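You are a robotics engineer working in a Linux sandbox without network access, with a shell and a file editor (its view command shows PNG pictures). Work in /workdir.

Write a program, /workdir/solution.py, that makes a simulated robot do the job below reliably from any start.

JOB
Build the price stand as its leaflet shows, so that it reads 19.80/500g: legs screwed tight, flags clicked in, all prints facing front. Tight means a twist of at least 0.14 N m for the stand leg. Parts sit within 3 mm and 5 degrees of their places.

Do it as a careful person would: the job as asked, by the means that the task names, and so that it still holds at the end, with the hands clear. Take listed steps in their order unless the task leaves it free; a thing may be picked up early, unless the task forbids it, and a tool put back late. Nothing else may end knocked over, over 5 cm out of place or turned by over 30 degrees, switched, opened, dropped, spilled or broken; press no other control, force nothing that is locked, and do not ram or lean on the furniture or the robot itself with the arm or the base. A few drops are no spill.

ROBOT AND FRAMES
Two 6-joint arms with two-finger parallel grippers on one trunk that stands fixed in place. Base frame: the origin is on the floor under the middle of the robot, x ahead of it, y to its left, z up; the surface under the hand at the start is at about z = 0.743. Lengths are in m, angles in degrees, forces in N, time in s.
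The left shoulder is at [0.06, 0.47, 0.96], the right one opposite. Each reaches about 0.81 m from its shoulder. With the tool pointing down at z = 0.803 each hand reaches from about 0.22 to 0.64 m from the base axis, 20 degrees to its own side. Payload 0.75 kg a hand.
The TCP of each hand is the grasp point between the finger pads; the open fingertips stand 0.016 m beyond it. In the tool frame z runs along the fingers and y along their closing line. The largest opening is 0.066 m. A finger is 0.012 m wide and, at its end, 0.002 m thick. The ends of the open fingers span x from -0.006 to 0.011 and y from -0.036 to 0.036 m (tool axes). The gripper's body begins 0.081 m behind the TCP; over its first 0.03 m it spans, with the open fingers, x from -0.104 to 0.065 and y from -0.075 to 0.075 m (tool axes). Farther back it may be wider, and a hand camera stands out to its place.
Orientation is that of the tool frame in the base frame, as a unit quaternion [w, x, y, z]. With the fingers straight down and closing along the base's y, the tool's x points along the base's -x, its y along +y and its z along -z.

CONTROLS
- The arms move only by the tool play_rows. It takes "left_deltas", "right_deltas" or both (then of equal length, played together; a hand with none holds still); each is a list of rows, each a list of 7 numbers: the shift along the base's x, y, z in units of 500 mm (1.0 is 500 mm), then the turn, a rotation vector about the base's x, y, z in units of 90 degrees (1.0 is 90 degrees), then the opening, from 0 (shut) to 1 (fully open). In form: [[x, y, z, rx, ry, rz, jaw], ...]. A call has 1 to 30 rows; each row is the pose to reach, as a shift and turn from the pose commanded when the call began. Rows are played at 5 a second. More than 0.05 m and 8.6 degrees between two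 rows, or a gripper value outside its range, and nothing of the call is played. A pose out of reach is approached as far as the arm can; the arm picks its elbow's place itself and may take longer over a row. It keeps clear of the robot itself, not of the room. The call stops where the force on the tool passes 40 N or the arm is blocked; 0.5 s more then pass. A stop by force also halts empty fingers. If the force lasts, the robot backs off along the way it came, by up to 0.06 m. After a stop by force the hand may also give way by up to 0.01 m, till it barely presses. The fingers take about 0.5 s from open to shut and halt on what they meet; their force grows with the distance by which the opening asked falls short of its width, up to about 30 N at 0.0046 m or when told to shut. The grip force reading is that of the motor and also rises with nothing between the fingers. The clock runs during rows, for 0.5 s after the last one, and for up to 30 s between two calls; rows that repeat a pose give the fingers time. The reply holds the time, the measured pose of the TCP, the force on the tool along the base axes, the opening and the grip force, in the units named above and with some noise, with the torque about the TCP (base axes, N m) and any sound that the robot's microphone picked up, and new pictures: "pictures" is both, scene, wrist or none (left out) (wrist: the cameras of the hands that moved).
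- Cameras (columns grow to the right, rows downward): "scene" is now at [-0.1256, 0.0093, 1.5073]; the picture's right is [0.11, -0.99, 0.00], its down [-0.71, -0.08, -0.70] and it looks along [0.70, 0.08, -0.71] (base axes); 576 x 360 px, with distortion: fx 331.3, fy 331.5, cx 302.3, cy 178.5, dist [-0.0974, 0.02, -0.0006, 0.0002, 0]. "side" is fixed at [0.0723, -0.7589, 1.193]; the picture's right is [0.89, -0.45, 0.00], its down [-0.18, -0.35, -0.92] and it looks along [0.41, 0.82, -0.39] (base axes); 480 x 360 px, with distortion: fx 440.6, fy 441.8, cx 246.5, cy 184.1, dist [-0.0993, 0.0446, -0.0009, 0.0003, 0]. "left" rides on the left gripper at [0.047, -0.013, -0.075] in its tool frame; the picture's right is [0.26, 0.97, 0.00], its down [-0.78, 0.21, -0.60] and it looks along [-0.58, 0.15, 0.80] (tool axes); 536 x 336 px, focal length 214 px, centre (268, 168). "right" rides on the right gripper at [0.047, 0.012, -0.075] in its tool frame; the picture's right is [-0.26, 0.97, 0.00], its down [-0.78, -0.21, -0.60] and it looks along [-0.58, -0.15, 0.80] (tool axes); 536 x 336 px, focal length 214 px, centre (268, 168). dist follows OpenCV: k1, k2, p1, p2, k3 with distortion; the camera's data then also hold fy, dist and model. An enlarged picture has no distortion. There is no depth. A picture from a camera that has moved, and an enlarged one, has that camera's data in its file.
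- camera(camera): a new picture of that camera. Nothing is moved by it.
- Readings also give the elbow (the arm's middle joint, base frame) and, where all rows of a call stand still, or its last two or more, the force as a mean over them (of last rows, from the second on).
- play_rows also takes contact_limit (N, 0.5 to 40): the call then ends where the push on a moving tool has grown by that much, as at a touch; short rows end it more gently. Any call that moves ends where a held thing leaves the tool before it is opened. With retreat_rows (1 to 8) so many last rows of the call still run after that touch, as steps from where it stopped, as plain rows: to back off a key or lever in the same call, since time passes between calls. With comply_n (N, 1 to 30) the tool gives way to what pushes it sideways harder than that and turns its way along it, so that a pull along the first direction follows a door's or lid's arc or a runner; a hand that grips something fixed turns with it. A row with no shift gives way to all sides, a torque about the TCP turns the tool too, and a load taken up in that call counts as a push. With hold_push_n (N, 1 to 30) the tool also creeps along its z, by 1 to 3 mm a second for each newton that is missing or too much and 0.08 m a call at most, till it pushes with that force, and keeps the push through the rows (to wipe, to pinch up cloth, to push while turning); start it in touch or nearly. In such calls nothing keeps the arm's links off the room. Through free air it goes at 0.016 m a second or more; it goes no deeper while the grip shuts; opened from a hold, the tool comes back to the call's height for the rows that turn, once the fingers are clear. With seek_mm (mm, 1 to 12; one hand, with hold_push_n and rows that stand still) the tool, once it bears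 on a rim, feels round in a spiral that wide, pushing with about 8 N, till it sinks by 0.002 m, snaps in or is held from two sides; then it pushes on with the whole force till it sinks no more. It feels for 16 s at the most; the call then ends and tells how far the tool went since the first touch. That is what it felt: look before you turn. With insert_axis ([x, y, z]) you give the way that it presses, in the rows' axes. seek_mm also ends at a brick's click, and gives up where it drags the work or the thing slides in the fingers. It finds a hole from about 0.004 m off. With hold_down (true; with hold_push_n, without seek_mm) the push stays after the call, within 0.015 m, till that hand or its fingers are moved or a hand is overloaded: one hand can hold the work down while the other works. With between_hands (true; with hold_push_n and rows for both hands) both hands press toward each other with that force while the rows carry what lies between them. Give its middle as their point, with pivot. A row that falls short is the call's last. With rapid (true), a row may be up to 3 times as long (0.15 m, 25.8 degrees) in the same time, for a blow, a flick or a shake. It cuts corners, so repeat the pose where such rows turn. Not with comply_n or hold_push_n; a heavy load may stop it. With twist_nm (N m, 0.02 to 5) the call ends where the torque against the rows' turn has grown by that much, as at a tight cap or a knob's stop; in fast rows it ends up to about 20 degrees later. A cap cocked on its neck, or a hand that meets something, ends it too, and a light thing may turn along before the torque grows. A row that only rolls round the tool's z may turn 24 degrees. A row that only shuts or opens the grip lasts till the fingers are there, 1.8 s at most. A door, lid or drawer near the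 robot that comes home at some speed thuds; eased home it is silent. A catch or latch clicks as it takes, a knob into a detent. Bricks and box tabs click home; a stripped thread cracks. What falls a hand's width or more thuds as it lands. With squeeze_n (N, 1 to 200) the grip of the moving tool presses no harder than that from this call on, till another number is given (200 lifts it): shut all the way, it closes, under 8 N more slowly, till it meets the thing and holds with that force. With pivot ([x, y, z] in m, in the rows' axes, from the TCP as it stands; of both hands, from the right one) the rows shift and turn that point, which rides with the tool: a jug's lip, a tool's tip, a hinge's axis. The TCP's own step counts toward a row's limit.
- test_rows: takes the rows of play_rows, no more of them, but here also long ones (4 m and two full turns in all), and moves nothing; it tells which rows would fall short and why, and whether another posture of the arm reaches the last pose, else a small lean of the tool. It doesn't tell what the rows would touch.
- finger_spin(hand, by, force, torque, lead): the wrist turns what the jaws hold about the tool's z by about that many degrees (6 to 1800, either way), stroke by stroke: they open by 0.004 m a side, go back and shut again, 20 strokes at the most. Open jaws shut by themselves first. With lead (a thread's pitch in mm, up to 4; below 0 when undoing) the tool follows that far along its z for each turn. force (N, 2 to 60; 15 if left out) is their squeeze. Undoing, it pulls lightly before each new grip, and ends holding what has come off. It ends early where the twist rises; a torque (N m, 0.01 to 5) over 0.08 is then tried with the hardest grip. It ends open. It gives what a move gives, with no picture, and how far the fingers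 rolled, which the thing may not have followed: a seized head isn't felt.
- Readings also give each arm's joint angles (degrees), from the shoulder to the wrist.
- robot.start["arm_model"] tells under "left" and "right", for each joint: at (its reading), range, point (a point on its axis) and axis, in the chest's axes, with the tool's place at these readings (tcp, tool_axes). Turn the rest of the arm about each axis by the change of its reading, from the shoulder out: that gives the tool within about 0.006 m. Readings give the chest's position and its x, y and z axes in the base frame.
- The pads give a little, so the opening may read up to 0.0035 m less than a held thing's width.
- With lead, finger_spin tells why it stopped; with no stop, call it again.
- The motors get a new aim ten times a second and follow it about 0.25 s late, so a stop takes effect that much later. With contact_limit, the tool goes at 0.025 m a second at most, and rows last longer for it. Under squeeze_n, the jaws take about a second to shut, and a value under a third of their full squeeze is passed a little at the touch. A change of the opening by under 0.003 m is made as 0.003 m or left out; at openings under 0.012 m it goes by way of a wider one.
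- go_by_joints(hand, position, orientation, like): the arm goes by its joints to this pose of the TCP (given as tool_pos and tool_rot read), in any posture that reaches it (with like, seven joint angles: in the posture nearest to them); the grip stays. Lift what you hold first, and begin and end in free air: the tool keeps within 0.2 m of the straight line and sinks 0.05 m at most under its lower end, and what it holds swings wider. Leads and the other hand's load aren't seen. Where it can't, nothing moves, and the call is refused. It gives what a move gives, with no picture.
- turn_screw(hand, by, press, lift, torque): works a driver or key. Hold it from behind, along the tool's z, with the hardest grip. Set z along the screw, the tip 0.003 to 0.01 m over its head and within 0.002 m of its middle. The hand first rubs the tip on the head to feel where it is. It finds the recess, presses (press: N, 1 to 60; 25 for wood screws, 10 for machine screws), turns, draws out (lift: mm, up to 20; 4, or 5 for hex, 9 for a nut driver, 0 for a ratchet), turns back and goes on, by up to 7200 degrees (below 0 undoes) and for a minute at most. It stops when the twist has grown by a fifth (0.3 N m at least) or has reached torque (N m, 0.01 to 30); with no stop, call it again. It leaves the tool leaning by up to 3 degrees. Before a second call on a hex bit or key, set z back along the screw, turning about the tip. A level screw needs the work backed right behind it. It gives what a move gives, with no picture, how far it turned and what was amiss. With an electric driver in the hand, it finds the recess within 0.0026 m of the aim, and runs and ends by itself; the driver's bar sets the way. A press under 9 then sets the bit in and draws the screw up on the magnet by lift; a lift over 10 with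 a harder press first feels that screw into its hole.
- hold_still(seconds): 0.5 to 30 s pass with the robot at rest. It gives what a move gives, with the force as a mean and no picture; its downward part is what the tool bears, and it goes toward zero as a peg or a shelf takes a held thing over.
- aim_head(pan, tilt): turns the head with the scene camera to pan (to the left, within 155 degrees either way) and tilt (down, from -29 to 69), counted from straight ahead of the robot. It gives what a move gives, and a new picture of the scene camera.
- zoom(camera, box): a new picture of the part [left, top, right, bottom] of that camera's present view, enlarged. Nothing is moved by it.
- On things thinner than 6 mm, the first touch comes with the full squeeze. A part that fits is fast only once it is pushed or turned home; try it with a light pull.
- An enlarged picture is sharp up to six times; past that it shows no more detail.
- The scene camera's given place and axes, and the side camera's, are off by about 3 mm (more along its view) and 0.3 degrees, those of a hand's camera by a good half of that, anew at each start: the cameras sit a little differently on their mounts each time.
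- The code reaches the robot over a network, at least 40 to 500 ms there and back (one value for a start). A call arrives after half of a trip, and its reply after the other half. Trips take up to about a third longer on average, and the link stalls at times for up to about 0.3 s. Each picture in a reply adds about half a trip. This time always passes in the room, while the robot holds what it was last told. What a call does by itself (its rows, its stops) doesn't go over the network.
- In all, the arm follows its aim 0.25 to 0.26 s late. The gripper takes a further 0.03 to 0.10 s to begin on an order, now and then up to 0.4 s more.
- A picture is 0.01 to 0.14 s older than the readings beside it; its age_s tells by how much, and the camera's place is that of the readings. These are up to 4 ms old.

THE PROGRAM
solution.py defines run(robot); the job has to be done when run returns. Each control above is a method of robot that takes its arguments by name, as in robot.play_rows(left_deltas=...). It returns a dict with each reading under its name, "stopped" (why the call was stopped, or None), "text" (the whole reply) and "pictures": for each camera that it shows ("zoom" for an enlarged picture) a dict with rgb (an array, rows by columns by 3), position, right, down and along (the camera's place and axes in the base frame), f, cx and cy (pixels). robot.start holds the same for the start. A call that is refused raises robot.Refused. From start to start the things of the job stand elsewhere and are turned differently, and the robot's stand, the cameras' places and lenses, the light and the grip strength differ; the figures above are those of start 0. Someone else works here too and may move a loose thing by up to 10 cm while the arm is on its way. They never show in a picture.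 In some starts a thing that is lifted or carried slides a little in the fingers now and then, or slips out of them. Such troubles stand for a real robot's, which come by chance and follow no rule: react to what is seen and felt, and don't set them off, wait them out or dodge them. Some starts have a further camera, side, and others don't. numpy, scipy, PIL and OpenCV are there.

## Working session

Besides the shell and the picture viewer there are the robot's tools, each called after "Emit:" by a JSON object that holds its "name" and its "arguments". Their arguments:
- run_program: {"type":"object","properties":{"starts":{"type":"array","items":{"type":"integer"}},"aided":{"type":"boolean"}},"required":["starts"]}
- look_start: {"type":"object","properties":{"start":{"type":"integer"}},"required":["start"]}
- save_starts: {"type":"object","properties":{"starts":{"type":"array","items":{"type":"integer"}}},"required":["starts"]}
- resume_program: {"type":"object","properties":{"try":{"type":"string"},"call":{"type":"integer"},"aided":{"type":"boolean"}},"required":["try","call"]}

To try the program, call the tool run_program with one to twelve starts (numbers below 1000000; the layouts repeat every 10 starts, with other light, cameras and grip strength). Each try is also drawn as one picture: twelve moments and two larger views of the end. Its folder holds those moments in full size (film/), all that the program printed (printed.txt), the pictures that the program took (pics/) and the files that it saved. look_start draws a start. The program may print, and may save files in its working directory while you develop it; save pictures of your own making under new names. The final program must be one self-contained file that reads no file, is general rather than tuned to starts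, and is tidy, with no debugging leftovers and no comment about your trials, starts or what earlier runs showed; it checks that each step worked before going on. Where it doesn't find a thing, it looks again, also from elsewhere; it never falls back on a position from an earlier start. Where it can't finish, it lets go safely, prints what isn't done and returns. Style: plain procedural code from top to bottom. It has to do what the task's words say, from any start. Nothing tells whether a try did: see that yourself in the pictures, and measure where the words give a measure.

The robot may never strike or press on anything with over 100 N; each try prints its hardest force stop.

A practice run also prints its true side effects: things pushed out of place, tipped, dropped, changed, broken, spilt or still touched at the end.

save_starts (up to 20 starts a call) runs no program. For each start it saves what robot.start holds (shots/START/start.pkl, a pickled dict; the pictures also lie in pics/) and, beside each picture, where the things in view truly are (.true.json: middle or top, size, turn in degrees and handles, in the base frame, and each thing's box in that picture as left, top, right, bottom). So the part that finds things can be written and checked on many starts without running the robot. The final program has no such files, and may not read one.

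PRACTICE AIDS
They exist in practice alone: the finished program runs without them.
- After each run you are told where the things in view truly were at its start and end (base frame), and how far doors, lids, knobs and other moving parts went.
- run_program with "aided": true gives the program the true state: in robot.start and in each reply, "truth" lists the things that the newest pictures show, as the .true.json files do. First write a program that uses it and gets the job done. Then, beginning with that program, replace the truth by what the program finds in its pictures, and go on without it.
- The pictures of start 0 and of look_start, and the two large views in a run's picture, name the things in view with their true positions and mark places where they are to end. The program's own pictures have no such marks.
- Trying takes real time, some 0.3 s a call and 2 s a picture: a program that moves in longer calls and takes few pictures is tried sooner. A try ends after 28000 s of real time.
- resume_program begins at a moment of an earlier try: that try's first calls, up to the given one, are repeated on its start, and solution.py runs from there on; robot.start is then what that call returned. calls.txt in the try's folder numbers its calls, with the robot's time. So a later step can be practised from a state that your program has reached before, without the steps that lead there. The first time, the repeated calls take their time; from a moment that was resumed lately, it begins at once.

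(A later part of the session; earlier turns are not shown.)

```bash
cd /workdir && awk '/PROGRESS round/{f=1} f' runs/024_start111/log.txt | cut -c1-220 | grep -v "^  move" | head -150
```

```text
PROGRESS round True 1163.7
   part card rail [13.3 -0.1 19.2  0.  -0.2  0.1]  
   part star rail [ -0.9 135.9  36.4   1.2  -3.   -0.7]  
   part round rail [   1.1 -136.1   35.2    0.     0.9   -1.4]  
   part rail foot [ 1.8  0.2 61.3  0.2 -0.6 -0.1]  
   part foot board [-24.3  -0.4   1.    0.1  -0.8  -0.1]  
   part tile16 rail [-8.4  7.5 48.3  0.   0.7 -0.3]  point
   part tile30 0 rail [ -8.8 101.6  48.1   0.3   0.9   0.6]  yuan
   part tile30 1 rail [-8.4 33.9 45.2  0.2  7.8  0. ]  nine
   part tile30 2 board [-58.  225.2  29.3   0.1   0.   -0.1]  three
   part tile44 rail [ -8.2 -95.5  48.1  -0.3   0.3  -0.3]  weight
   part tile30 3 rail [ -8.7 -53.8  47.4   0.2   4.1  -0.3]  zero
   part tile30 4 board [-115.9 -225.4   28.8   -0.2   -0.6    0.1]  five
   part tile30 5 board [119.9 226.2  31.4   3.4 -12.5   5.7]  seven
   part tile30 6 rail [-8.8 67.6 48.4  0.2  1.   0.3]  one
   part tile30 7 rail [ -5.8 -20.1  47.6  -0.2  -5.1  -0.2]  eight
   part leg 0 foot [  -0.1   80.2   11.8   -0.2    0.2 -120.8]  
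   part leg 1 foot [ -0.  -80.1  11.8   0.2   0.  106.8]  
CHECKPOINT round 853
# 853 t=1164 click_flags
## 853 t=1164 grip star {hand=left tool=[-34.5 129.9 227.9 126.7 124.8   6.5] width=5.00}
  look 857 scene board 0.88 rail 0.87 foot 1.00 card 1.00 leg_0 0.94 leg_1 0.97 tile44 0.84 tile30_0 0.99 tile30_1 1.00 tile30_2 0.97 tile30_3 1.00 tile30_5 0.93 tile30_6 0.97 tile30_7 0.94 tile16 1.00 *star 0.84
  look 858 left board 0.99 rail 0.97 foot 0.98 card 0.94 tile30_0 0.98 *star 0.57
  look 860 scene board 0.85 rail 0.91 foot 1.00 card 1.00 leg_0 0.92 leg_1 1.00 tile44 0.87 tile30_0 1.00 tile30_1 1.00 tile30_2 0.90 tile30_3 0.97 tile30_5 0.85 tile30_6 0.84 tile30_7 0.94 tile16 1.00 *star 0.85
  look 861 left board 0.97 rail 0.93 foot 0.98 card 1.00 tile30_0 1.00 *star 0.48
  look 863 scene board 0.86 rail 0.93 foot 1.00 card 1.00 leg_0 0.92 leg_1 1.00 tile44 0.89 tile30_0 1.00 tile30_1 1.00 tile30_2 0.92 tile30_3 0.99 tile30_5 0.88 tile30_6 0.90 tile30_7 0.94 tile16 1.00 *star 0.84
  look 864 left board 0.97 rail 0.99 foot 0.98 card 1.00 tile30_0 1.00 *star 0.51
## 865 grip -> True cpu 1
## 866 t=1182 grip round {hand=right tool=[ -24.9 -139.1  227.   128.9  125.2    0.5] width=5.00}
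  look 869 scene board 0.92 rail 0.84 foot 1.00 card 1.00 leg_0 0.97 leg_1 0.94 tile44 0.92 tile30_1 1.00 tile30_3 0.99 tile30_4 1.00 tile30_6 0.84 tile30_7 0.94 tile16 1.00 *round 0.89
  look 870 right board 0.97 rail 1.00 foot 1.00 tile44 1.00 tile30_4 0.79 *round 0.80
  look 872 scene board 0.93 rail 0.87 foot 1.00 card 1.00 leg_0 0.97 leg_1 0.94 tile44 0.93 tile30_1 1.00 tile30_3 1.00 tile30_4 1.00 tile30_6 0.86 tile30_7 0.94 tile16 1.00 *round 0.85
  look 873 right board 0.97 rail 0.98 foot 1.00 tile44 1.00 tile30_4 0.96 *round 0.72
  look 875 scene board 0.92 rail 0.89 foot 1.00 card 1.00 leg_0 0.97 leg_1 0.94 tile44 0.93 tile30_1 1.00 tile30_3 0.99 tile30_4 1.00 tile30_6 0.81 tile30_7 0.94 tile16 1.00 *round 0.86
  look 876 right board 0.97 rail 1.00 foot 1.00 tile44 0.99 *round 0.63
  look 878 scene board 0.91 rail 0.89 foot 1.00 card 1.00 leg_0 0.97 leg_1 0.94 tile44 0.93 tile30_1 1.00 tile30_3 1.00 tile30_4 1.00 tile30_6 0.84 tile30_7 0.94 tile16 1.00 *round 0.87
  look 879 right board 0.97 rail 1.00 foot 1.00 tile44 0.99 *round 0.63
## 880 grip -> True cpu 1
>> 882 push 6 0 [36.38 35.53]
>> 883 push 10 0 [36.16 35.60]
>> 884 push 14 0 [36.10 35.43]
   TEXT 885 heard: snap
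>> 885 push 18 1 [34.89 35.32]
>> 886 push 22 1 [34.81 35.12]
   TEXT 887 heard: snap
>> 887 push 26 2 [34.71 34.13]
## 888 t=1204 let_go star rail
  look 892 scene board 0.85 rail 0.82 foot 1.00 card 1.00 leg_0 0.94 leg_1 0.97 tile44 0.78 tile30_0 0.91 tile30_1 0.84 tile30_2 0.96 tile30_3 0.87 tile30_5 0.91 tile30_6 0.83 tile30_7 0.84 tile16 0.94 *star 0.85
  look 893 left board 0.92 rail 0.89 foot 0.98 card 1.00 tile30_0 1.00 *star 0.64
## 893 let_go -> None cpu 1
## 893 t=1209 let_go round rail
  look 897 scene board 0.92 rail 0.83 foot 1.00 card 1.00 leg_0 0.97 leg_1 0.94 tile44 0.89 tile30_1 1.00 tile30_3 1.00 tile30_4 1.00 tile30_6 0.98 tile30_7 0.98 tile16 1.00 *round 0.82
  look 898 right board 0.97 rail 0.94 foot 1.00 tile44 1.00 tile30_4 0.93 *round 0.60
## 898 let_go -> None cpu 0
# 898 click_flags -> True cpu 4
PROGRESS click True 1214.5
   part card rail [12.   0.2 19.  -0.1  0.5  0.1]  
   part star rail [ -0.7 136.4  34.9   0.   -0.   -0.3]  
   part round rail [  -0.5 -135.8   34.1    0.     1.6   -0.2]  
   part rail foot [ 1.2 -0.1 61.1 -0.1 -0.2  0.1]  
   part foot board [-24.3  -0.4   1.1   0.1  -0.9  -0.1]  
   part tile16 rail [-8.4  7.5 48.3  0.   0.7 -0.3]  point
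   part tile30 0 rail [ -9.4 101.9  48.    0.3  -0.    0.6]  yuan
   part tile30 1 rail [-8.6 33.9 45.4  0.2  7.7  0. ]  nine
   part tile30 2 board [-58.  225.2  29.2   0.1  -0.   -0.1]  three
   part tile44 rail [ -8.2 -95.5  48.1  -0.3   0.3  -0.3]  weight
   part tile30 3 rail [ -8.9 -53.8  46.7   0.4   5.5  -0.4]  zero
   part tile30 4 board [-115.9 -225.4   28.8   -0.2   -0.5    0.1]  five
   part tile30 5 board [120.  226.2  31.5   3.4 -12.7   5.7]  seven
   part tile30 6 rail [-8.8 67.6 48.4  0.2  1.1  0.3]  one
   part tile30 7 rail [ -5.7 -20.1  47.6  -0.2  -5.3  -0.2]  eight
   part leg 0 foot [  -0.1   80.2   11.8   -0.2    0.1 -120.8]  
   part leg 1 foot [ -0.  -80.1  11.8   0.2   0.  106.8]  
CHECKPOINT click 898
  look 902 scene board 0.94 rail 0.95 foot 0.86 star 0.85 round 0.91 leg_0 0.98 leg_1 0.97 tile44 0.96 tile30_0 0.95 tile30_1 1.00 tile30_3 1.00 tile30_5 0.87 tile30_6 0.96 tile30_7 0.96 tile16 1.00 *card 1.00
  look 903 scene board 0.92 rail 0.94 card 1.00 leg_0 0.97 tile30_0 1.00 tile30_1 1.00 tile30_2 0.76 tile30_5 0.91 tile30_6 0.98 tile30_7 0.91 tile16 1.00 *star 0.85
  look 904 scene board 0.90 rail 0.98 foot 1.00 card 1.00 leg_1 0.97 tile44 0.93 tile30_1 1.00 tile30_3 1.00 tile30_7 0.95 tile16 1.00 *round 0.91
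  look 905 scene board 0.94 rail 0.95 foot 0.99 card 1.00 star 0.85 round 0.88 leg_0 0.95 leg_1 0.95 tile44 0.97 tile30_0 1.00 tile30_1 1.00 tile30_3 1.00 tile30_5 0.84 tile30_6 0.98 tile30_7 0.92 *tile16 1.00
  look 906 scene board 0.91 rail 0.96 foot 1.00 card 1.00 star 0.86 leg_0 0.97 leg_1 0.94 tile44 0.92 tile30_1 1.00 tile30_2 0.75 tile30_3 1.00 tile30_5 0.81 tile30_6 0.98 tile30_7 0.95 tile16 0.98 *tile30_0 1.00
  look 907 scene board 0.95 rail 0.98 foot 1.00 card 1.00 star 0.85 round 0.87 leg_0 0.95 leg_1 0.97 tile44 0.97 tile30_0 0.99 tile30_2 0.89 tile30_3 1.00 tile30_5 0.86 tile30_6 0.98 tile30_7 0.92 tile16 1.00 *tile30_1 1
  look 908 scene board 0.90 rail 0.98 foot 1.00 card 1.00 round 0.88 leg_0 0.95 leg_1 0.94 tile30_1 1.00 tile30_3 0.99 tile30_4 0.99 tile30_6 0.96 tile30_7 0.95 tile16 1.00 *tile44 0.97
  look 909 scene board 0.91 rail 0.97 foot 0.99 card 1.00 star 0.89 round 0.88 leg_0 0.97 leg_1 0.95 tile44 0.99 tile30_0 1.00 tile30_1 1.00 tile30_4 1.00 tile30_6 0.98 tile30_7 0.92 tile16 1.00 *tile30_3 1.00
  look 910 scene board 0.90 rail 0.90 foot 0.99 card 1.00 star 0.86 leg_0 0.95 leg_1 0.97 tile44 0.93 tile30_0 0.99 tile30_1 1.00 tile30_2 0.77 tile30_3 1.00 tile30_5 0.91 tile30_7 0.92 tile16 1.00 *tile30_6 0.98
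  look 911 scene board 0.96 rail 0.95 foot 0.99 card 1.00 star 0.84 round 0.89 leg_0 0.98 leg_1 0.97 tile44 0.97 tile30_0 1.00 tile30_1 1.00 tile30_3 1.00 tile30_6 0.98 tile16 1.00 *tile30_7 0.95
# 911 t=1223 straighten_card
  look 913 scene board 0.92 rail 0.85 foot 1.00 star 0.88 round 0.86 leg_0 0.96 leg_1 0.98 tile44 0.84 tile30_0 0.99 tile30_1 1.00 tile30_2 0.89 tile30_3 1.00 tile30_5 0.89 tile30_6 0.94 tile30_7 1.00 tile16 0.94 *card 1
  look 914 right board 1.00 rail 0.84 foot 1.00 round 0.71 tile44 0.97 tile30_1 1.00 tile30_3 0.75 tile30_6 0.89 tile30_7 1.00 tile16 1.00 *card 0.93
  look 916 scene board 0.92 rail 0.87 foot 0.99 star 0.89 round 0.84 leg_0 0.96 leg_1 0.98 tile44 0.82 tile30_0 0.99 tile30_1 1.00 tile30_2 0.87 tile30_3 1.00 tile30_5 0.92 tile30_6 0.94 tile30_7 0.97 tile16 0.90 *card 1
  look 917 right board 0.99 rail 0.82 foot 0.99 round 0.85 tile44 0.92 tile30_1 0.76 tile30_3 0.90 tile30_6 0.95 tile30_7 0.98 tile16 1.00 *card 0.97
# 924 straighten_card -> None cpu 1
  look 927 scene board 0.94 rail 0.98 foot 0.86 star 0.85 round 0.88 leg_0 0.97 leg_1 0.98 tile44 0.96 tile30_0 0.95 tile30_1 1.00 tile30_3 0.97 tile30_5 0.82 tile30_6 0.96 tile30_7 0.96 tile16 1.00 *card 1.00
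  look 928 scene board 0.87 rail 0.98 card 1.00 leg_0 0.97 tile30_0 0.99 tile30_1 1.00 tile30_2 0.89 tile30_5 0.87 tile30_6 0.96 tile30_7 0.95 tile16 1.00 *star 0.85
  look 929 scene board 0.89 rail 0.98 foot 1.00 card 1.00 leg_1 0.97 tile44 0.97 tile30_1 1.00 tile30_3 0.98 tile30_7 0.95 tile16 1.00 *round 0.92
  look 930 scene board 0.93 rail 0.96 foot 0.99 card 1.00 star 0.85 round 0.86 leg_0 0.97 leg_1 0.97 tile44 0.97 tile30_0 1.00 tile30_1 1.00 tile30_3 1.00 tile30_5 0.78 tile30_6 0.98 tile30_7 0.95 *tile16 1.00
  look 931 scene board 0.91 rail 0.96 foot 1.00 card 1.00 star 0.84 leg_0 0.97 leg_1 0.97 tile44 0.85 tile30_1 1.00 tile30_2 0.77 tile30_3 1.00 tile30_5 0.85 tile30_6 0.98 tile30_7 0.95 tile16 1.00 *tile30_0 1.00
  look 932 scene board 0.95 rail 0.97 foot 0.99 card 1.00 star 0.84 round 0.87 leg_0 0.95 leg_1 0.98 tile44 0.97 tile30_0 1.00 tile30_2 0.91 tile30_3 1.00 tile30_5 0.86 tile30_6 0.98 tile30_7 0.92 tile16 1.00 *tile30_1 1
  look 933 scene board 0.90 rail 0.96 foot 1.00 card 1.00 round 0.88 leg_0 0.97 leg_1 0.94 tile30_1 1.00 tile30_3 1.00 tile30_4 0.97 tile30_6 0.96 tile30_7 0.95 tile16 1.00 *tile44 0.98
  look 934 scene board 0.92 rail 0.97 foot 0.99 card 1.00 star 0.84 round 0.88 leg_0 0.97 leg_1 0.95 tile44 0.98 tile30_0 1.00 tile30_1 1.00 tile30_4 1.00 tile30_6 0.96 tile30_7 0.92 tile16 1.00 *tile30_3 1.00
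  look 935 scene board 0.89 rail 0.94 foot 0.99 card 1.00 star 0.84 leg_0 0.95 leg_1 0.98 tile44 0.96 tile30_0 1.00 tile30_1 1.00 tile30_2 0.77 tile30_3 1.00 tile30_5 0.88 tile30_7 0.92 tile16 1.00 *tile30_6 0.98
  look 936 scene board 0.97 rail 0.96 foot 0.99 card 1.00 star 0.82 round 0.87 leg_0 0.95 leg_1 0.95 tile44 0.97 tile30_0 0.99 tile30_1 1.00 tile30_3 1.00 tile30_6 0.98 tile16 1.00 *tile30_7 0.95
PROGRESS straight 0.9243068710318685 1249.3
   part card rail [13.5  0.  18.4 -0.  -3.1  0. ]  
   part star rail [ -0.2 136.3  34.3   0.    1.5  -0.1]  
   part round rail [   0.6 -136.4   33.8   -0.     1.5   -0.1]  
   part rail foot [ 1.4  0.  61.1 -0.1 -0.4  0.1]  
   part foot board [-24.3  -0.3   1.1   0.1  -0.9  -0.1]  
   part tile16 rail [-8.4  7.5 48.3  0.   0.7 -0.3]  point
   part tile30 0 rail [ -9.  101.8  48.5   0.3   0.8   0.5]  yuan
   part tile30 1 rail [-8.4 34.  44.5 -0.1  9.1  0.1]  nine
   part tile30 2 board [-57.9 225.4  29.2   0.2  -0.3   1. ]  three
   part tile44 rail [ -8.1 -95.5  48.   -0.3   0.4  -0.4]  weight
   part tile30 3 rail [ -9.  -53.7  45.2   0.7   8.3   0.2]  zero
   part tile30 4 board [-115.9 -225.4   28.8   -0.2   -0.6    0.1]  five
   part tile30 5 board [119.3 225.9  32.    3.4 -12.9   6.3]  seven
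   part tile30 6 rail [-8.8 67.6 48.4  0.2  1.2  0.3]  one
   part tile30 7 rail [ -5.5 -20.1  47.6  -0.2  -5.7  -0.2]  eight
   part leg 0 foot [  -0.1   80.1   11.8   -0.3    0.1 -120.8]  
   part leg 1 foot [ -0.1 -80.1  11.7   0.3   0.  106.8]  
CHECKPOINT straight 936
# 936 t=1249 fit nine
## 936 t=1249 plan tile30 1 [-34.   33.6 109.8  -0.   -1.3  -0. ]
## 936 plan -> None cpu 0
## 936 t=1249 clear_way tile30 1 nine
### 936 t=1249 plan tile30 1 [-34.   33.6 109.8  -0.   -1.3  -0. ] [tile30 7]
### 936 plan -> None cpu 0
### 936 t=1249 plan tile30 1 [-34.   33.6 109.8  -0.   -1.3  -0. ] [tile30 3]
### 936 plan -> None cpu 0
### 936 t=1249 plan tile30 1 [-34.   33.6 109.8  -0.   -1.3  -0. ] [tile30 3 tile30 7]
### 936 plan -> None cpu 0
### 936 t=1249 plan tile30 1 [-34.   33.6 109.8  -0.   -1.3  -0. ] [tile30 3 tile30 7]
### 936 plan -> None cpu 0
## 936 clear_way -> False cpu 0
## 936 t=1249 plan tile30 1 [-34.   33.6 109.8  -0.   -1.3  -0. ]
## 936 plan -> None cpu 0
## 936 t=1249 clear_way tile30 1 nine
### 936 t=1249 plan tile30 1 [-34.   33.6 109.8  -0.   -1.3  -0. ] [tile30 7]
### 936 plan -> None cpu 0
### 936 t=1249 plan tile30 1 [-34.   33.6 109.8  -0.   -1.3  -0. ] [tile30 3]
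### 936 plan -> None cpu 0
### 936 t=1249 plan tile30 1 [-34.   33.6 109.8  -0.   -1.3  -0. ] [tile30 3 tile30 7]
### 936 plan -> None cpu 0
### 936 t=1249 plan tile30 1 [-34.   33.6 109.8  -0.   -1.3  -0. ] [tile30 3 tile30 7]
### 936 plan -> None cpu 0
## 936 clear_way -> False cpu 0
## 936 t=1249 plan tile30 1 [-34.   33.6 109.8  -0.   -1.3  -0. ]
## 936 plan -> None cpu 0
## 936 t=1249 clear_way tile30 1 nine
### 936 t=1249 plan tile30 1 [-34.   33.6 109.8  -0.   -1.3  -0. ] [tile30 7]
### 936 plan -> None cpu 0
### 936 t=1249 plan tile30 1 [-34.   33.6 109.8  -0.   -1.3  -0. ] [tile30 3]
```

```bash
cd /workdir && cat src/p5.py
```

```text
# ---------------------------------------------------------------------------- finding things

COUNTS = {"card": 1, "star": 1, "round": 1, "rail": 1, "foot": 1,
          "tile44": 1, "tile30": 8, "tile16": 1, "leg": 2}
BONUS = {"lying": 0.0, "leaning": -0.1}
WORK_AREA = np.array([(x, y, 0.0) for x in (-235, 270) for y in (-370, 370)])


def outline_of(shape):
    """Some of the edge samples of a shape, with its turned parts taken as prisms."""
    edges = [shape["edges"]]
    for x, y, profile in shape["lathes"]:
        for (r0, z0), (r1, z1) in zip(profile, profile[1:]):
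            for a in np.arange(12 if z1 - z0 > 3 else 0) * 30:
                out, n1, n2 = rot(np.outer((a + np.array([0, -15, 15])) * DEG, EZ)) @ EX
                edges.append(line((x, y, z0) + r0 * out, (x, y, z1) + r1 * out, n1, n2))
    edges = np.vstack(edges)
    return edges[::len(edges) // (280 if shape["lathes"] else 80)]


OUTLINES = {kind: outline_of(shape) for kind, shape in SHAPES.items()}


def tint(view, colour):
    """How far each pixel has a colour, from 0 to 1."""
    r, g, b = np.moveaxis(view["tones"] ** 2, 2, 0)
    most = np.maximum(r, g)
    u, v = (g - b) / most, (r - g) / most
    tests = {"yellow": (u - 0.8 * v - 0.25, v + 0.14, 0.33 - v),
             "orange": (u - 0.18, v - 0.33, 0.75 - v), "red": (v - 0.65, 0.18 - u),
             "green": (u - 0.3, -v - 0.48), "steel": (0 * u - 0.02, 0.1 - np.hypot(u, v) / 2),
             "dark": (0.62 - most / np.median(most), 0.25 - np.abs(u), 0.25 - np.abs(v))}
    return np.clip(0.5 + np.min(tests[colour], 0) / 0.1, 0, 1)


def open_pixels(view, names):
    """The pixels that show neither the robot nor the named parts."""
    mask = np.ones(view["rgb"].shape[:2], np.float32)
    for name in names:
        for box in shape_of(name)["boxes"] + np.tile([-1, 1], 3):
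            points = [(x, y, z) for x in box[:2] for y in box[2:4] for z in box[4:]]
            pixels, depth = project(view, apply(where(name), points))
            if depth.min() > 10:
                cv2.fillConvexPoly(mask, cv2.convexHull(np.int32(pixels.round())), 0)
    middles, radii = view["balls"]
    for pixel, depth, radius in zip(*project(view, middles), radii):
        if depth > radius + 15:
            cv2.circle(mask, np.int32(pixel).tolist(), int(view["f"] * 1.2 * radius / depth), 0, -1)
    return mask


def outline_scores(view, kind, T, layers, blur):
    """How well the outlines of a part at these poses lie on edges and enclose its colour."""
    edges, scores = OUTLINES[kind], []
    points, n1, n2 = edges[:, :3], edges[:, 6:9], edges[:, 9:]
    sharp = (n1 * n2).sum(1) < 0.8
    for T in np.array_split(T, len(T) // 2000 + 1):
        eye = apply(inv(T), view["T"][:3, 3])
        one, two = (eye @ n.T > (points * n).sum(1) for n in (n1, n2))
        i, j = np.nonzero((one != two) | (one & sharp))
        on, along, inside = (project(view, apply(T, points + d)[i, j])[0]
                             for d in (0, edges[:, 3:6], -2 * (n1 + n2)))
        within, beyond = (sample(layers, p, cv2.BORDER_CONSTANT) for p in (inside, 2 * on - inside))
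        value = edge_agreement(view, on, unit(along - on), blur) + within[:, 0]
        value -= 0.5 * beyond[:, 0] * (one != two)[i, j]
        scores.append(np.bincount(i, within[:, 1] * value, len(T))
                      / np.bincount(i, 0.75 * within[:, 1] + 0.25, len(T)))
    return np.concatenate(scores)


def terrain(points, names):
    """The height of the table, or of the named parts, under each point."""
    heights = np.full(len(points), TABLE_TOP)
    for T, half in (box for name in names for box in placed_boxes(where(name), shape_of(name)["boxes"])):
        over = (np.abs(apply(T, points)[:, :2]) < half[:2]).all(1)
        heights[over] = np.maximum(heights[over], inv(T)[2, 3] + half[2])
    return heights


def lying_poses(kind):
    """The ways a loose part can rest over the origin, and whether each is a leaning one."""
    tilts = {"leg": (0, 96.6), "foot": (0,), "rail": (0, 90), "card": (90, 70, 45),
             "star": (92,), "round": (92,)}.get(kind, (0, 90, 25, 45, 65))
    ways = [(turn(EY, tilt * DEG), "leaning" if 0 < tilt < 90 else "lying",
             360 if tilt % 90 else 180) for tilt in tilts]
    ways += [(turn(EX, 90 * DEG), "lying", 180)] * kind.startswith("tile")
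    shape, poses = SHAPES[kind], []
    for T, rest, span in ways:
        T = T @ pose(-shape["centre"])
        T = up(-apply(T, shape["edges"][:, :3])[:, 2].min()) @ T
        step = 15 if shape["radius"] < 60 else 6
        poses += [(turn(EZ, a * DEG) @ T, rest) for a in range(0, span, step)]
    return poses


def seats(kind):
    """The holders that a kind of part can sit in, as the parts they belong to and poses there."""
    if kind.startswith("tile"):
        places = [("board", (x, y, 29)) for x, y in RACK_SLOTS]
        places += [("rail", (POCKET_X, y, RAIL_TOP - POCKET_DEPTH + 28))
                   for y, width in POCKETS.values() if width >= int(kind[4:])]
    elif kind in ("star", "round"):
        places = [(parent, (x, s * y, z)) for s in (-1, 1)
                  for parent, x, y, z in (("board", -125, 60, 16), ("rail", 0, HOLE_Y, RAIL_TOP + 1))]
    else:
        places = {"card": [("board", (140, 0, 1)), ("rail", (SLOT_X, 0, RAIL_TOP - SLOT_DEPTH))],
                  "leg": [("foot", (0, y, FOOT_TOP + 4)) for y in (-STUD_Y, STUD_Y)],
                  "rail": [("foot", (0, 0, FOOT_TOP + LEG_SHOULDER))], "foot": []}[kind]
    yaws = np.arange(0, 180, 12) if kind in ("star", "round") else (0,)
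    return [(parent, pose(p) @ turn(EZ, a * DEG)) for parent, p in places for a in yaws if known(parent)]


def heart_of(kind):
    """The point in the midst of a part's colour."""
    return np.array((0, 0, 112.0)) if kind in ("star", "round") else SHAPES[kind]["centre"]


def candidates(view, kind, aim, reach):
    """The best different poses for a part that shows within a reach of a point in the view."""
    shape, layers, scale = SHAPES[kind], layers_for(view, kind), pixels_per_mm(view, aim)
    step = max(3, shape["radius"] / 12)
    grid = np.meshgrid(*(np.arange(a, b, step) for a, b in WORK_AREA[::3, :2].T), 0)
    grid = np.reshape(grid, (3, -1)).T
    grid[:, 2] = terrain(grid, ["board"] + ["foot"] * known("foot"))
    ray = unit(aim - view["T"][:3, 3])
    grid = grid[np.linalg.norm(np.cross(grid - aim, ray), axis=1) < reach + shape["radius"]]
    busy = 5 * scale * np.linalg.norm(edge_field(view, 0), axis=2) * layers[..., 1]
    seeds = cv2.GaussianBlur(busy if kind == "leg" else layers[..., 0], (0, 0), 3 * scale)
    poses = [where(parent) @ T for parent, T in seats(kind)]
    rests = [parent for parent, _ in seats(kind)]
    for T, rest in lying_poses(kind):
        shows = sample(seeds, project(view, grid + apply(T, heart_of(kind)))[0], cv2.BORDER_CONSTANT) > 0.4
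        poses += list(pose(grid[shows]) @ T)
        rests += [rest] * shows.sum()
    poses, rests = np.reshape(poses, (-1, 4, 4)), np.array(rests)
    near = np.linalg.norm(np.cross(apply(poses, heart_of(kind)) - aim, ray), axis=1) < reach
    if not near.any():
        return []
    poses, rests = poses[near], rests[near]
    scores = outline_scores(view, kind, poses, layers, round(max(1, step * scale / 2.5), 1))
    scores += np.array([BONUS.get(rest, 0.25) for rest in rests]) * (0.3 if kind == "leg" else 1)
    scores += 0.012 * np.minimum(terrain(apply(poses, shape["centre"]), ["board"]), 0)
    order, best = np.argsort(-scores)[:8000], []
    poses, rests, scores = poses[order], rests[order], scores[order]
    hearts, axes = apply(poses, heart_of(kind)), np.abs(poses[:, :3, :3])
    left = np.ones(len(order), bool)
    while left.any() and len(best) < 80:
        k = left.argmax()
        best.append(dict(kind=kind, T=poses[k], score=scores[k], rest=str(rests[k]), heart=hearts[k]))
        left &= ((np.linalg.norm(hearts - hearts[k], axis=1) > 4 * step) | (rests != rests[k])
                 | ((np.abs(axes - axes[k]).max((1, 2)) > 0.4) & (reach < 200)))
    return best


def layers_for(view, kind):
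    """For each pixel, whether it has a kind's colour and whether it is still to be explained."""
    grounds = [name for name in ("board", "rail", "foot") if known(name)]
    covers = [name for name in parts if known(name) and name not in grounds]
    free = open_pixels(view, covers + ["rail"] * (kind == "foot" and known("rail")))
    if kind == "leg":
        for name in grounds:
            edges = seen_edges(view, shape_of(name), where(name), [], 3000, False)
            for pixel in project(view, edges[:, :3])[0]:
                cv2.circle(free, np.int32(pixel.round()).tolist(), 2, 0, -1)
    return np.dstack([tint(view, SHAPES[kind]["colour"]) * free, free]).astype(np.float32)


def settle(view, guess):
    """Refines a candidate in a close view. Returns it with its fit and a mark of its worth."""
    kind, T, shape = guess["kind"], guess["T"], SHAPES[guess["kind"]]
    centre, layers = apply(T, shape["centre"]), layers_for(view, kind)
    size, loose = max(3, shape["radius"] / 15), guess["rest"] in BONUS
    spread = LOOSE * {"lying": (size, size, 0.6, 0.8, 0.8, 8 if size < 4 else 3),
                      "leaning": (4, 4, 2, 10, 10, 10)}.get(guess["rest"], (0.7, 0.7, 0.7, 1, 1, 3))
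    prior = np.diag(spread ** 2) + doubt("board" if loose else guess["rest"], view["camera"], centre)
    boxes = screens()

    def score(d, cov):
        blur = float(np.clip(2 ** round(np.log2(pixels_per_mm(view, centre) * np.sqrt(cov[0, 0]) / 3)), 1, 8))
        return (outline_scores(view, kind, twist(d, centre) @ T, layers, blur)
                - 0.004 * (d @ np.linalg.inv(prior) * d).sum(1))

    if loose:
        d = search(score, np.zeros(6), prior, 4, 150)
        T, centre = twist(d, centre) @ T, centre + d[:3]
        prior = np.diag(np.minimum(spread, LOOSE * (1, 1, 1, 3, 3, 2)) ** 2)
    fit = fit_edges([view], shape, T, centre, prior, boxes)
    if fit is None or (loose and overlap(kind, fit["T"], boxes) > 4):
        return None
    outline = outline_scores(view, kind, fit["T"][None], layers, 1.0)[0]
    hull = cv2.convexHull(np.float32(project(view, apply(fit["T"], shape["corners"]))[0]))
    mark = fit["support"] + outline / (1.2 if kind == "leg" else 2) + BONUS.get(guess["rest"], 0.2)
    return dict(guess, fit=fit, spread=spread, area=cv2.contourArea(hull), mark=mark)


def overlap(kind, T, boxes):
    """How deep a part at pose T would reach into the boxes."""
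    points = apply(T, OUTLINES[kind][:, :3])
    return max((half - np.abs(apply(B, points))).min(1).max() for B, half in boxes)


def missing(kind):
    return COUNTS[kind] - sum(part["kind"] == kind and not part["lost"] for part in parts.values())


def find_in(view, kinds, aim):
    """Looks for the missing parts of these kinds in a view, and at each likely spot closely."""
    def best_first(view, aim, reach):
        guesses = [g for kind in kinds if missing(kind) for g in candidates(view, kind, aim, reach)]
        return sorted(guesses, key=lambda g: -g["score"])

    camera, tried, failures = view["camera"], [], 0
    for spot in best_first(view, aim, 1000):
        kind, shape = spot["kind"], SHAPES[spot["kind"]]
        pixel = project(view, spot["heart"][None])[0]
        reach = 0.6 * shape["radius"]
        if any(np.linalg.norm(pixel - old) < reach * pixels_per_mm(view, spot["heart"]) for old in tried):
            continue
        if failures > 7 or spot["score"] < (0.25 if kind == "leg" else 0.5) or not any(map(missing, kinds)):
            break
        if tried and sample(layers_for(view, kind), pixel)[0, 1] < 0.5 and kind != "leg":
            continue
        tried.append(pixel)
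        close = snap(camera, box_round(camera, round_about(apply(spot["T"], shape["centre"]), shape["radius"] + 15)))
        rivals = best_first(close, spot["heart"], reach)
        rivals = [g for k, g in enumerate(rivals) if k < 3 or (g["score"] > rivals[0]["score"] - 0.35 and (
            g["kind"], g["rest"]) not in [(r["kind"], r["rest"]) for r in rivals[:k]])]
        rivals += [dict(g, T=twist(np.r_[0, 0, 0, np.pi * EZ], g["heart"]) @ g["T"])
                   for g in rivals if g["kind"] == "rail"]
        rivals = [r for r in (settle(close, g) for g in rivals) if r]
        best = max(rivals, key=lambda r: r["mark"] + 0.3 * np.log(r["area"]), default=None)
        if best and best["fit"]["support"] > 0.65 and best["mark"] > 1.25:
            adopt(close, best)
        else:
            failures += 1


def adopt(view, find):
    """Enters a find among the parts, under the first name of its kind that is free."""
    kind, fit = find["kind"], find["fit"]
    names = [kind] if COUNTS[kind] == 1 else [f"{kind} {k}" for k in range(COUNTS[kind])]
    name = next(name for name in names if name not in parts or parts[name]["lost"])
    T = fit["T"]
    if kind in ("foot", "card", "star", "round"):
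        about = twist(np.r_[0, 0, 0, np.pi * T[:3, 2]], T[:3, 3])
        if front_mark(view, name, about @ T) > front_mark(view, name, T):
            T = about @ T
    put_part(name, kind, T, find["spread"], "board" if find["rest"] in BONUS else find["rest"])
    parts[name].update({"prints": np.zeros((len(TILES), 4)), "failed grasps": [], "failed places": []})
    absorb(name, view["camera"], middle(name), inv(view["T"]) @ T, fit["info"], fit["pull"])
    if kind == "foot":
        flat = pose(T[:3, 3] * (1, 1, 0)) @ turn(EZ, np.arctan2(T[1, 0], T[0, 0]))
        pin_down(name, flat, SEATED * (99, 99, 0.5, 0.3, 0.3, 99))
    elif find["rest"] == "foot" and kind == "rail":
        pin_down(name, up(FOOT_TOP + LEG_SHOULDER) @ turn(EZ, np.pi * (nodes[name]["T"][0, 0] < 0)), SEATED)
    read_tile(view, name, T)


def front_mark(view, name, T):
    """How well a view bears out that a part's front is where pose T has it."""
    if name == "foot":
        return T[:3, 0] @ (where(name)[:3, 0] if name in parts else EX)
    facing = -np.sign(apply(inv(T), view["T"][:3, 3])[0])
    if name == "card":
        return facing
    points = [(-2.5 * facing, y, z) for y in range(-12, 13) for z in range(104, 121)]
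    colours = sample(view["rgb"], project(view, apply(T, points))[0])
    return facing * ((colours.min(1) > 0.7 * colours.max(1)).mean() - 0.08)


# ---------------------------------------------------------------------------- reading the tiles
# Each tile gathers evidence for every print and for each of the four ways round that it can be.

TILES = {"yuan": "Y", "one": "1", "nine": "9", "point": ".", "eight": "8", "zero": "0",
         "weight": "/500g", "three": "3", "five": "5", "seven": "7"}
FLIPS = [np.eye(4)] + [turn(axis, np.pi) for axis in (EX, EY, EZ)]
FACES = ((pose((-5, 0, 0), np.c_[-EY, EZ, -EX]), 56), (pose((0, 0, 28), np.c_[-EY, EX, EZ]), 10))
YUAN = np.array([[(-9, 21), (0, 7.5)], [(9, 21), (0, 7.5)], [(0, 7.5), (0, -10)],
                 [(-6.5, 5), (6.5, 5)], [(-6.5, -2.3), (6.5, -2.3)]])
DIGITS = {"1": "gh", "9": "dcabfe", "8": "abfeacd", "0": "abfea", "3": "abdcdfe", "5": "bacdfe", "7": "abf"}
NODES = dict(zip("abcdefgh", [(u, v) for v in (23.5, 7.1, -9.3) for u in (-9.2, 9.2)] + [(0, 23.5), (0, -9.3)]))


def tile_kind(tile):
    return f"tile{POCKETS.get(tile, (0, 30))[1]}"


ROWS = {kind: [k for k, tile in enumerate(TILES) if tile_kind(tile) == kind] for kind in map(tile_kind, TILES)}


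def draw_print(tile, height):
    """The ink on a tile's front or on its top end, at two cells a mm."""
    text, front = TILES[tile], height > 10
    ink = np.zeros((10 * height, 10 * int(tile_kind(tile)[4:])), np.uint8)

    def draw(strokes, width):
        pixels = np.array(strokes) * (10, -10) + np.array(ink.shape[::-1]) / 2
        cv2.polylines(ink, np.int32(pixels), False, 255, int(10 * width))

    if text == "Y":
        draw(YUAN if front else 0.21 * (YUAN - (0, 5.5)), 3.2 if front else 1.0)
    elif text == ".":
        draw([[(0, -5 * front)] * 2], 8.5 if front else 3.8)
    elif front and text in DIGITS:
        draw([[NODES[node] for node in DIGITS[text]]], 4.7)
    elif text == "1":
        draw([[(-1.6, 2), (0.2, 3.1), (0.2, -3.1), (-1.8, -3.1), (2, -3.1)]], 1.2)
    else:
        page = cv2.putText(np.zeros((200, 600), np.uint8), text if front else text.strip("/"),
                           (20, 120), cv2.FONT_HERSHEY_SIMPLEX, 3, 255, 13)
        x, y, w, h = cv2.boundingRect(page)
        size = (310, 110) if front else (200, 70) if len(text) > 1 else (49, 74)
        top, left = (ink.shape[0] - size[1]) // 2, (ink.shape[1] - size[0]) // 2
        ink[top:top + size[1], left:left + size[0]] = cv2.resize(page[y:y + h, x:x + w], size)
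    return cv2.resize(ink.astype(np.float32) / 255, None, fx=0.2, fy=0.2, interpolation=cv2.INTER_AREA)


PRINTS = {(tile, height): draw_print(tile, height) for tile in TILES for _, height in FACES}


def face_costs(view, name, face, height):
    """How badly a face that the view shows fits a blank and each print; None if it does not show."""
    kind, eye = parts[name]["kind"], view["T"][:3, 3]
    width, facing = int(kind[4:]), unit(apply(inv(face), eye))[2]
    if facing < 0.2:
        return None
    v, u = np.mgrid[height / 2 - 0.25:-height / 2:-0.5, 0.25 - width / 2:width / 2:0.5]
    points = apply(face, np.c_[u.ravel(), v.ravel(), 0 * u.ravel()])
    pixels = project(view, points)[0].reshape(u.shape + (2,))
    shows = ~hidden(points, eye, screens(name), view["balls"], 1).reshape(u.shape) & in_frame(view, pixels)
    shows = np.float32(shows & (np.abs(u) < width / 2 - 1) & (np.abs(v) < height / 2 - 0.7))
    green = sample(view["tones"], pixels)[..., 1] ** 2
    kernel = np.ones((1, 17) if height == 10 else (17, 17), np.uint8)
    ink = shows * (1 - green / cv2.morphologyEx(green, cv2.MORPH_CLOSE, kernel))
    blur = [np.hypot(0.5, 1.2 / np.linalg.norm(step - pixels[0, 0])) for step in (pixels[0, 1], pixels[1, 0])]
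    blank = (ink ** 2).sum() + 0.06 ** 2 * ink.size
    costs = np.full(len(TILES), blank)
    for k, tile in enumerate(TILES):
        if tile_kind(tile) == kind:
            glyph = cv2.GaussianBlur(PRINTS[tile, height], (0, 0), blur[0], sigmaY=blur[1])
            cross, energy = (cv2.matchTemplate(np.pad(a, 3), b, cv2.TM_CCORR)
                             for a, b in ((ink, glyph), (shows, glyph ** 2)))
            gain = np.clip(cross / (energy + 1e-6), min(facing, 0.45), 0.9)
            costs[k] += (gain ** 2 * energy - 2 * gain * cross).min()
    return blank, costs


def read_tile(view, name, T):
    """Adds what a view shows of a tile's faces to its evidence."""
    if not name.startswith("tile") or (np.diff(np.sort(parts[name]["prints"][ROWS[parts[name]["kind"]]], None))[-1] > 40):
        return
    for face, height in FACES:
        seen = [face_costs(view, name, T @ flip @ face, height) for flip in FLIPS]
        if any(seen):
            blank = next(blank for blank, _ in filter(None, seen))
            costs = np.transpose([own[1] if own else np.full(len(TILES), blank) for own in seen])
            parts[name]["prints"] -= np.minimum(8 * (costs / costs.min() - 1), 10)


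def tile_named(tile):
    """The part that is likeliest to be a tile, turned the way round that its prints show."""
    names = [name for name in parts if parts[name]["kind"] == tile_kind(tile) and known(name)]
    rows = ROWS[tile_kind(tile)]
    table = np.reshape([parts[name]["prints"][rows].max(1) for name in names], (-1, len(rows)))
    for i, j in zip(*linear_sum_assignment(table, maximize=True)):
        if list(TILES)[rows[j]] == tile:
            part, at, cov = parts[names[i]], nodes[names[i]]["at"], state["cov"]
            flip = (part["prints"][rows[j]] + (0.5, 0, 0, 0)).argmax()
            part["prints"] = part["prints"][:, np.arange(4) ^ flip]
            nodes[names[i]]["T"] = nodes[names[i]]["T"] @ FLIPS[flip]
            cov[at] = adjoint(FLIPS[flip]) @ cov[at]
            cov[:, at] = cov[:, at] @ adjoint(FLIPS[flip]).T
            return names[i]
    return None
```

```bash
cd /workdir && awk '/PROGRESS weight/{f=1} f' runs/024_start113/log.txt | cut -c1-200 | sed -n 17,75p
```

```text
   part leg 0 foot [ -0.1 -80.1  11.6   0.9  -0.1 150.5]  
   part leg 1 foot [ 0.9 76.9 11.7  0.2  0.4 30.8]  
CHECKPOINT weight 800
# 800 t=1388 fit card
## 800 t=1388 plan card [-15.5  -1.   82.2   0.1  -0.9  -0.6]
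## 800 plan -> {hand=right tool=[139.9 -11.  120.9 -88.7  91.3  49.5] width=5 cost=4.01 target=[-15.5  -1.   82.2   0.1  -0.9  -0.6] final=True} cpu 0
>> 800 card card take right True 4.01
## 800 t=1388 grip card {hand=right tool=[139.9 -11.  120.9 -88.7  91.3  49.5] width=5 cost=4.01 target=[-15.5  -1.   82.2   0.1  -0.9  -0.6] final=True} <function carry_out.<locals>.<lambda> at 0x7f2
  move 801 left 15 miss [ 1.2 -0.4  0.7] open 18.9  trim [0. 0. 0.] 
  move 802 right 17 miss [-0.1  0.6  2.4] open 13.8  trim [0. 0. 0.] 
  look 804 scene board 0.95 rail 0.91 tile44 0.89 tile30_0 0.96 tile30_1 0.94 tile30_3 0.99 tile30_5 0.92 tile30_6 0.97 tile30_7 0.86 tile16 1.00 *card 1.00
  look 805 right board 0.74 rail 0.96 tile30_1 0.76 tile30_3 1.00 tile30_7 1.00 *card 0.99
  move 806 right 5 miss [0.5 0.1 1. ] open 13.8  trim [-0.  -0.1 -1.4] 
  look 807 scene board 0.94 rail 0.90 tile44 0.90 tile30_0 0.97 tile30_1 0.92 tile30_3 0.99 tile30_5 0.92 tile30_6 0.99 tile30_7 0.85 tile16 1.00 *card 0.99
  look 808 right board 0.97 rail 0.80 tile30_1 0.93 tile30_2 0.96 tile30_3 1.00 tile30_7 0.93 *card 0.90
  move 809 right 3 miss [ 0.4 -0.2 -0.3] open 13.8  trim [-0.3 -0.1 -0.8] 
  look 810 scene board 0.92 rail 0.90 tile44 0.91 tile30_0 0.99 tile30_1 0.78 tile30_3 0.99 tile30_5 0.92 tile30_6 0.97 tile30_7 0.86 tile16 1.00 *card 0.98
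  look 811 right board 0.79 rail 0.74 tile30_1 0.88 tile30_2 0.93 tile30_3 1.00 tile30_7 0.93 *card 0.97
## 812 grip -> True cpu 1
  move 813 right 6 miss [ 0.3  1.1 -0.2] open 3.7 [144.4   1.1  35.8  -0.1  -2.   -2.4] inhand [ 97.3   0.   69.1  90.7 -90.7 -52.4] trim [-0.3 -0.1 -0.8] 
  look 814 scene board 0.90 rail 1.00 tile44 0.90 tile30_0 0.94 tile30_1 0.78 tile30_3 0.99 tile30_5 0.94 tile30_6 1.00 tile30_7 0.86 tile16 1.00 *card 1.00
  look 815 right board 0.69 rail 0.99 tile30_1 0.75 tile30_3 0.97 tile30_7 0.95 *card 0.90
## 815 t=1413 plan card [-15.7   6.   82.6   0.4  -0.8  -0.2]
## 815 plan -> {hand=right tool=[139.6  -9.7 153.6 -88.9  90.9  49. ] width=5 cost=4.50 target=[-15.7   6.   82.6   0.4  -0.8  -0.2] final=True} cpu 0
>> 815 card card held right True 4.50
## 815 t=1413 put card rail [11.   0.  19.8  0.   0.   0. ] 14.20
  move 816 right 6 miss [-0.3 -0.7 -1.9] open 3.7 [-16.5   4.7 114.7   0.3  -0.8  -0.2] inhand [100.5   1.7  69.7  90.4 -90.4 -51.5] trim [0. 0. 0.] 
  look 818 scene board 0.91 rail 0.97 card 0.99 tile30_0 0.88 tile30_3 0.97 tile30_7 0.93 *tile30_1 0.88
  look 819 scene board 0.97 rail 0.97 foot 0.98 star 0.85 tile30_3 0.98 tile30_7 0.90 *tile30_2 0.77
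  look 820 scene board 1.00 rail 0.90 star 0.96 round 0.98 tile44 0.95 tile30_0 0.76 tile30_3 0.97 tile30_5 0.76 tile30_6 0.98 tile30_7 0.94 tile16 0.99 *card 0.98
  look 821 right tile30_7 0.96 *card 0.89
  move 822 right 4 miss [ 0.2 -0.6 -1.9] open 3.7 [-16.   -1.3  98.7   0.   -0.7  -0.8] inhand [100.2   2.2  70.1  90.6 -90.1 -51.3] trim [0.1 0.1 1.1] 
  look 823 scene board 0.99 rail 0.93 foot 1.00 star 0.92 round 0.97 tile44 0.93 tile30_0 0.76 tile30_3 0.92 tile30_5 0.76 tile30_6 0.99 tile30_7 0.95 tile16 1.00 *card 0.95
  look 824 right star 0.89 tile30_2 0.96 tile30_3 0.97 tile30_7 0.96 *card 0.85
  move 825 right 4 miss [0.5 0.6 2.4] open 3.7 [-14.3   0.5  93.6   0.3  -1.5  -0.4] inhand [100.2   2.4  70.1  90.7 -90.  -51.3] trim [-0.1  0.1  1.6] 
  move 826 right 18 miss [ 0.1  0.2 -0.1] open 3.7 [-14.7  -0.2  93.1   0.2  -1.4  -0.6] inhand [100.2   2.4  70.1  90.7 -90.  -51.3] trim [-0.1  0.1  1.6] 
  move 827 right 5 miss [ 2.5  1.8 11.4] open 3.7 [-11.4   3.4  92.6   1.2  -1.7  -1. ] inhand [100.2   2.4  70.1  90.7 -90.  -51.3] trim [-0.1  0.1  1.6] 
  look 828 scene board 1.00 rail 0.88 foot 1.00 star 0.96 round 0.97 tile44 0.88 tile30_0 0.99 tile30_3 0.96 tile30_5 0.76 tile30_6 0.93 tile30_7 0.96 tile16 1.00 *card 0.77
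  look 829 right rail 0.95 star 0.91 tile30_2 1.00 tile30_3 0.94 tile30_7 1.00 *card 0.80
### 829 t=1434 let_go card rail
   TEXT 832 heard: thud
  move 832 right 6 miss [1.1 0.6 0.6] open 25.8  trim [-0.1  0.1  1.6] 
  look 833 scene board 0.90 rail 0.93 foot 1.00 star 0.95 round 0.94 tile44 0.97 tile30_0 0.71 tile30_1 0.87 tile30_3 0.97 tile30_5 0.89 tile30_6 0.93 tile30_7 0.88 tile16 1.00 *card 0.32
  look 834 right board 0.91 star 0.91 tile30_1 0.77 tile30_2 1.00 tile30_3 1.00 tile30_7 1.00 *card 0.50
#### 834 t=1442 lose card
### 834 let_go -> None cpu 1
## 834 put -> True cpu 2
## 834 t=1442 survey
  move 835 right 17 miss [ 1.2 -0.9  0.7] open 25.8  trim [0. 0. 0.] 
  look 838 scene board 0.97 rail 0.72 foot 0.99 star 0.85 round 0.89 tile44 1.00 tile30_0 0.79 tile30_1 0.98 tile30_2 0.79 tile30_3 0.95 tile30_4 0.71 tile30_5 0.88 tile30_6 0.88 tile30_7 0.98 tile16 
  move 840 left 9 miss [-1.8 -0.5  0.6] open 0.0  trim [0. 0. 0.] 
  look 841 left board 0.91 rail 0.77 foot 0.70 tile30_0 1.00 tile30_2 1.00 tile30_3 1.00 tile30_7 1.00
  move 843 left 9 miss [-0.6  0.2  0.3] open 0.0  trim [0. 0. 0.] 
  move 844 right 9 miss [-1.2  0.2  0.4] open 0.0  trim [0. 0. 0.] 
  look 845 right board 0.97 rail 0.69 foot 0.53 tile44 0.99 tile30_6 0.88
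  move 847 right 9 miss [0.3 0.1 0.4] open 0.0  trim [0. 0. 0.] 
  move 848 left 21 miss [-1.1 -0.6 -1.2] open 0.0  trim [0. 0. 0.] 
  look 849 left board 0.93 rail 0.18
  move 850 left 21 miss [ 0.2 -0.4  0.3] open 0.0  trim [0. 0. 0.] 
```

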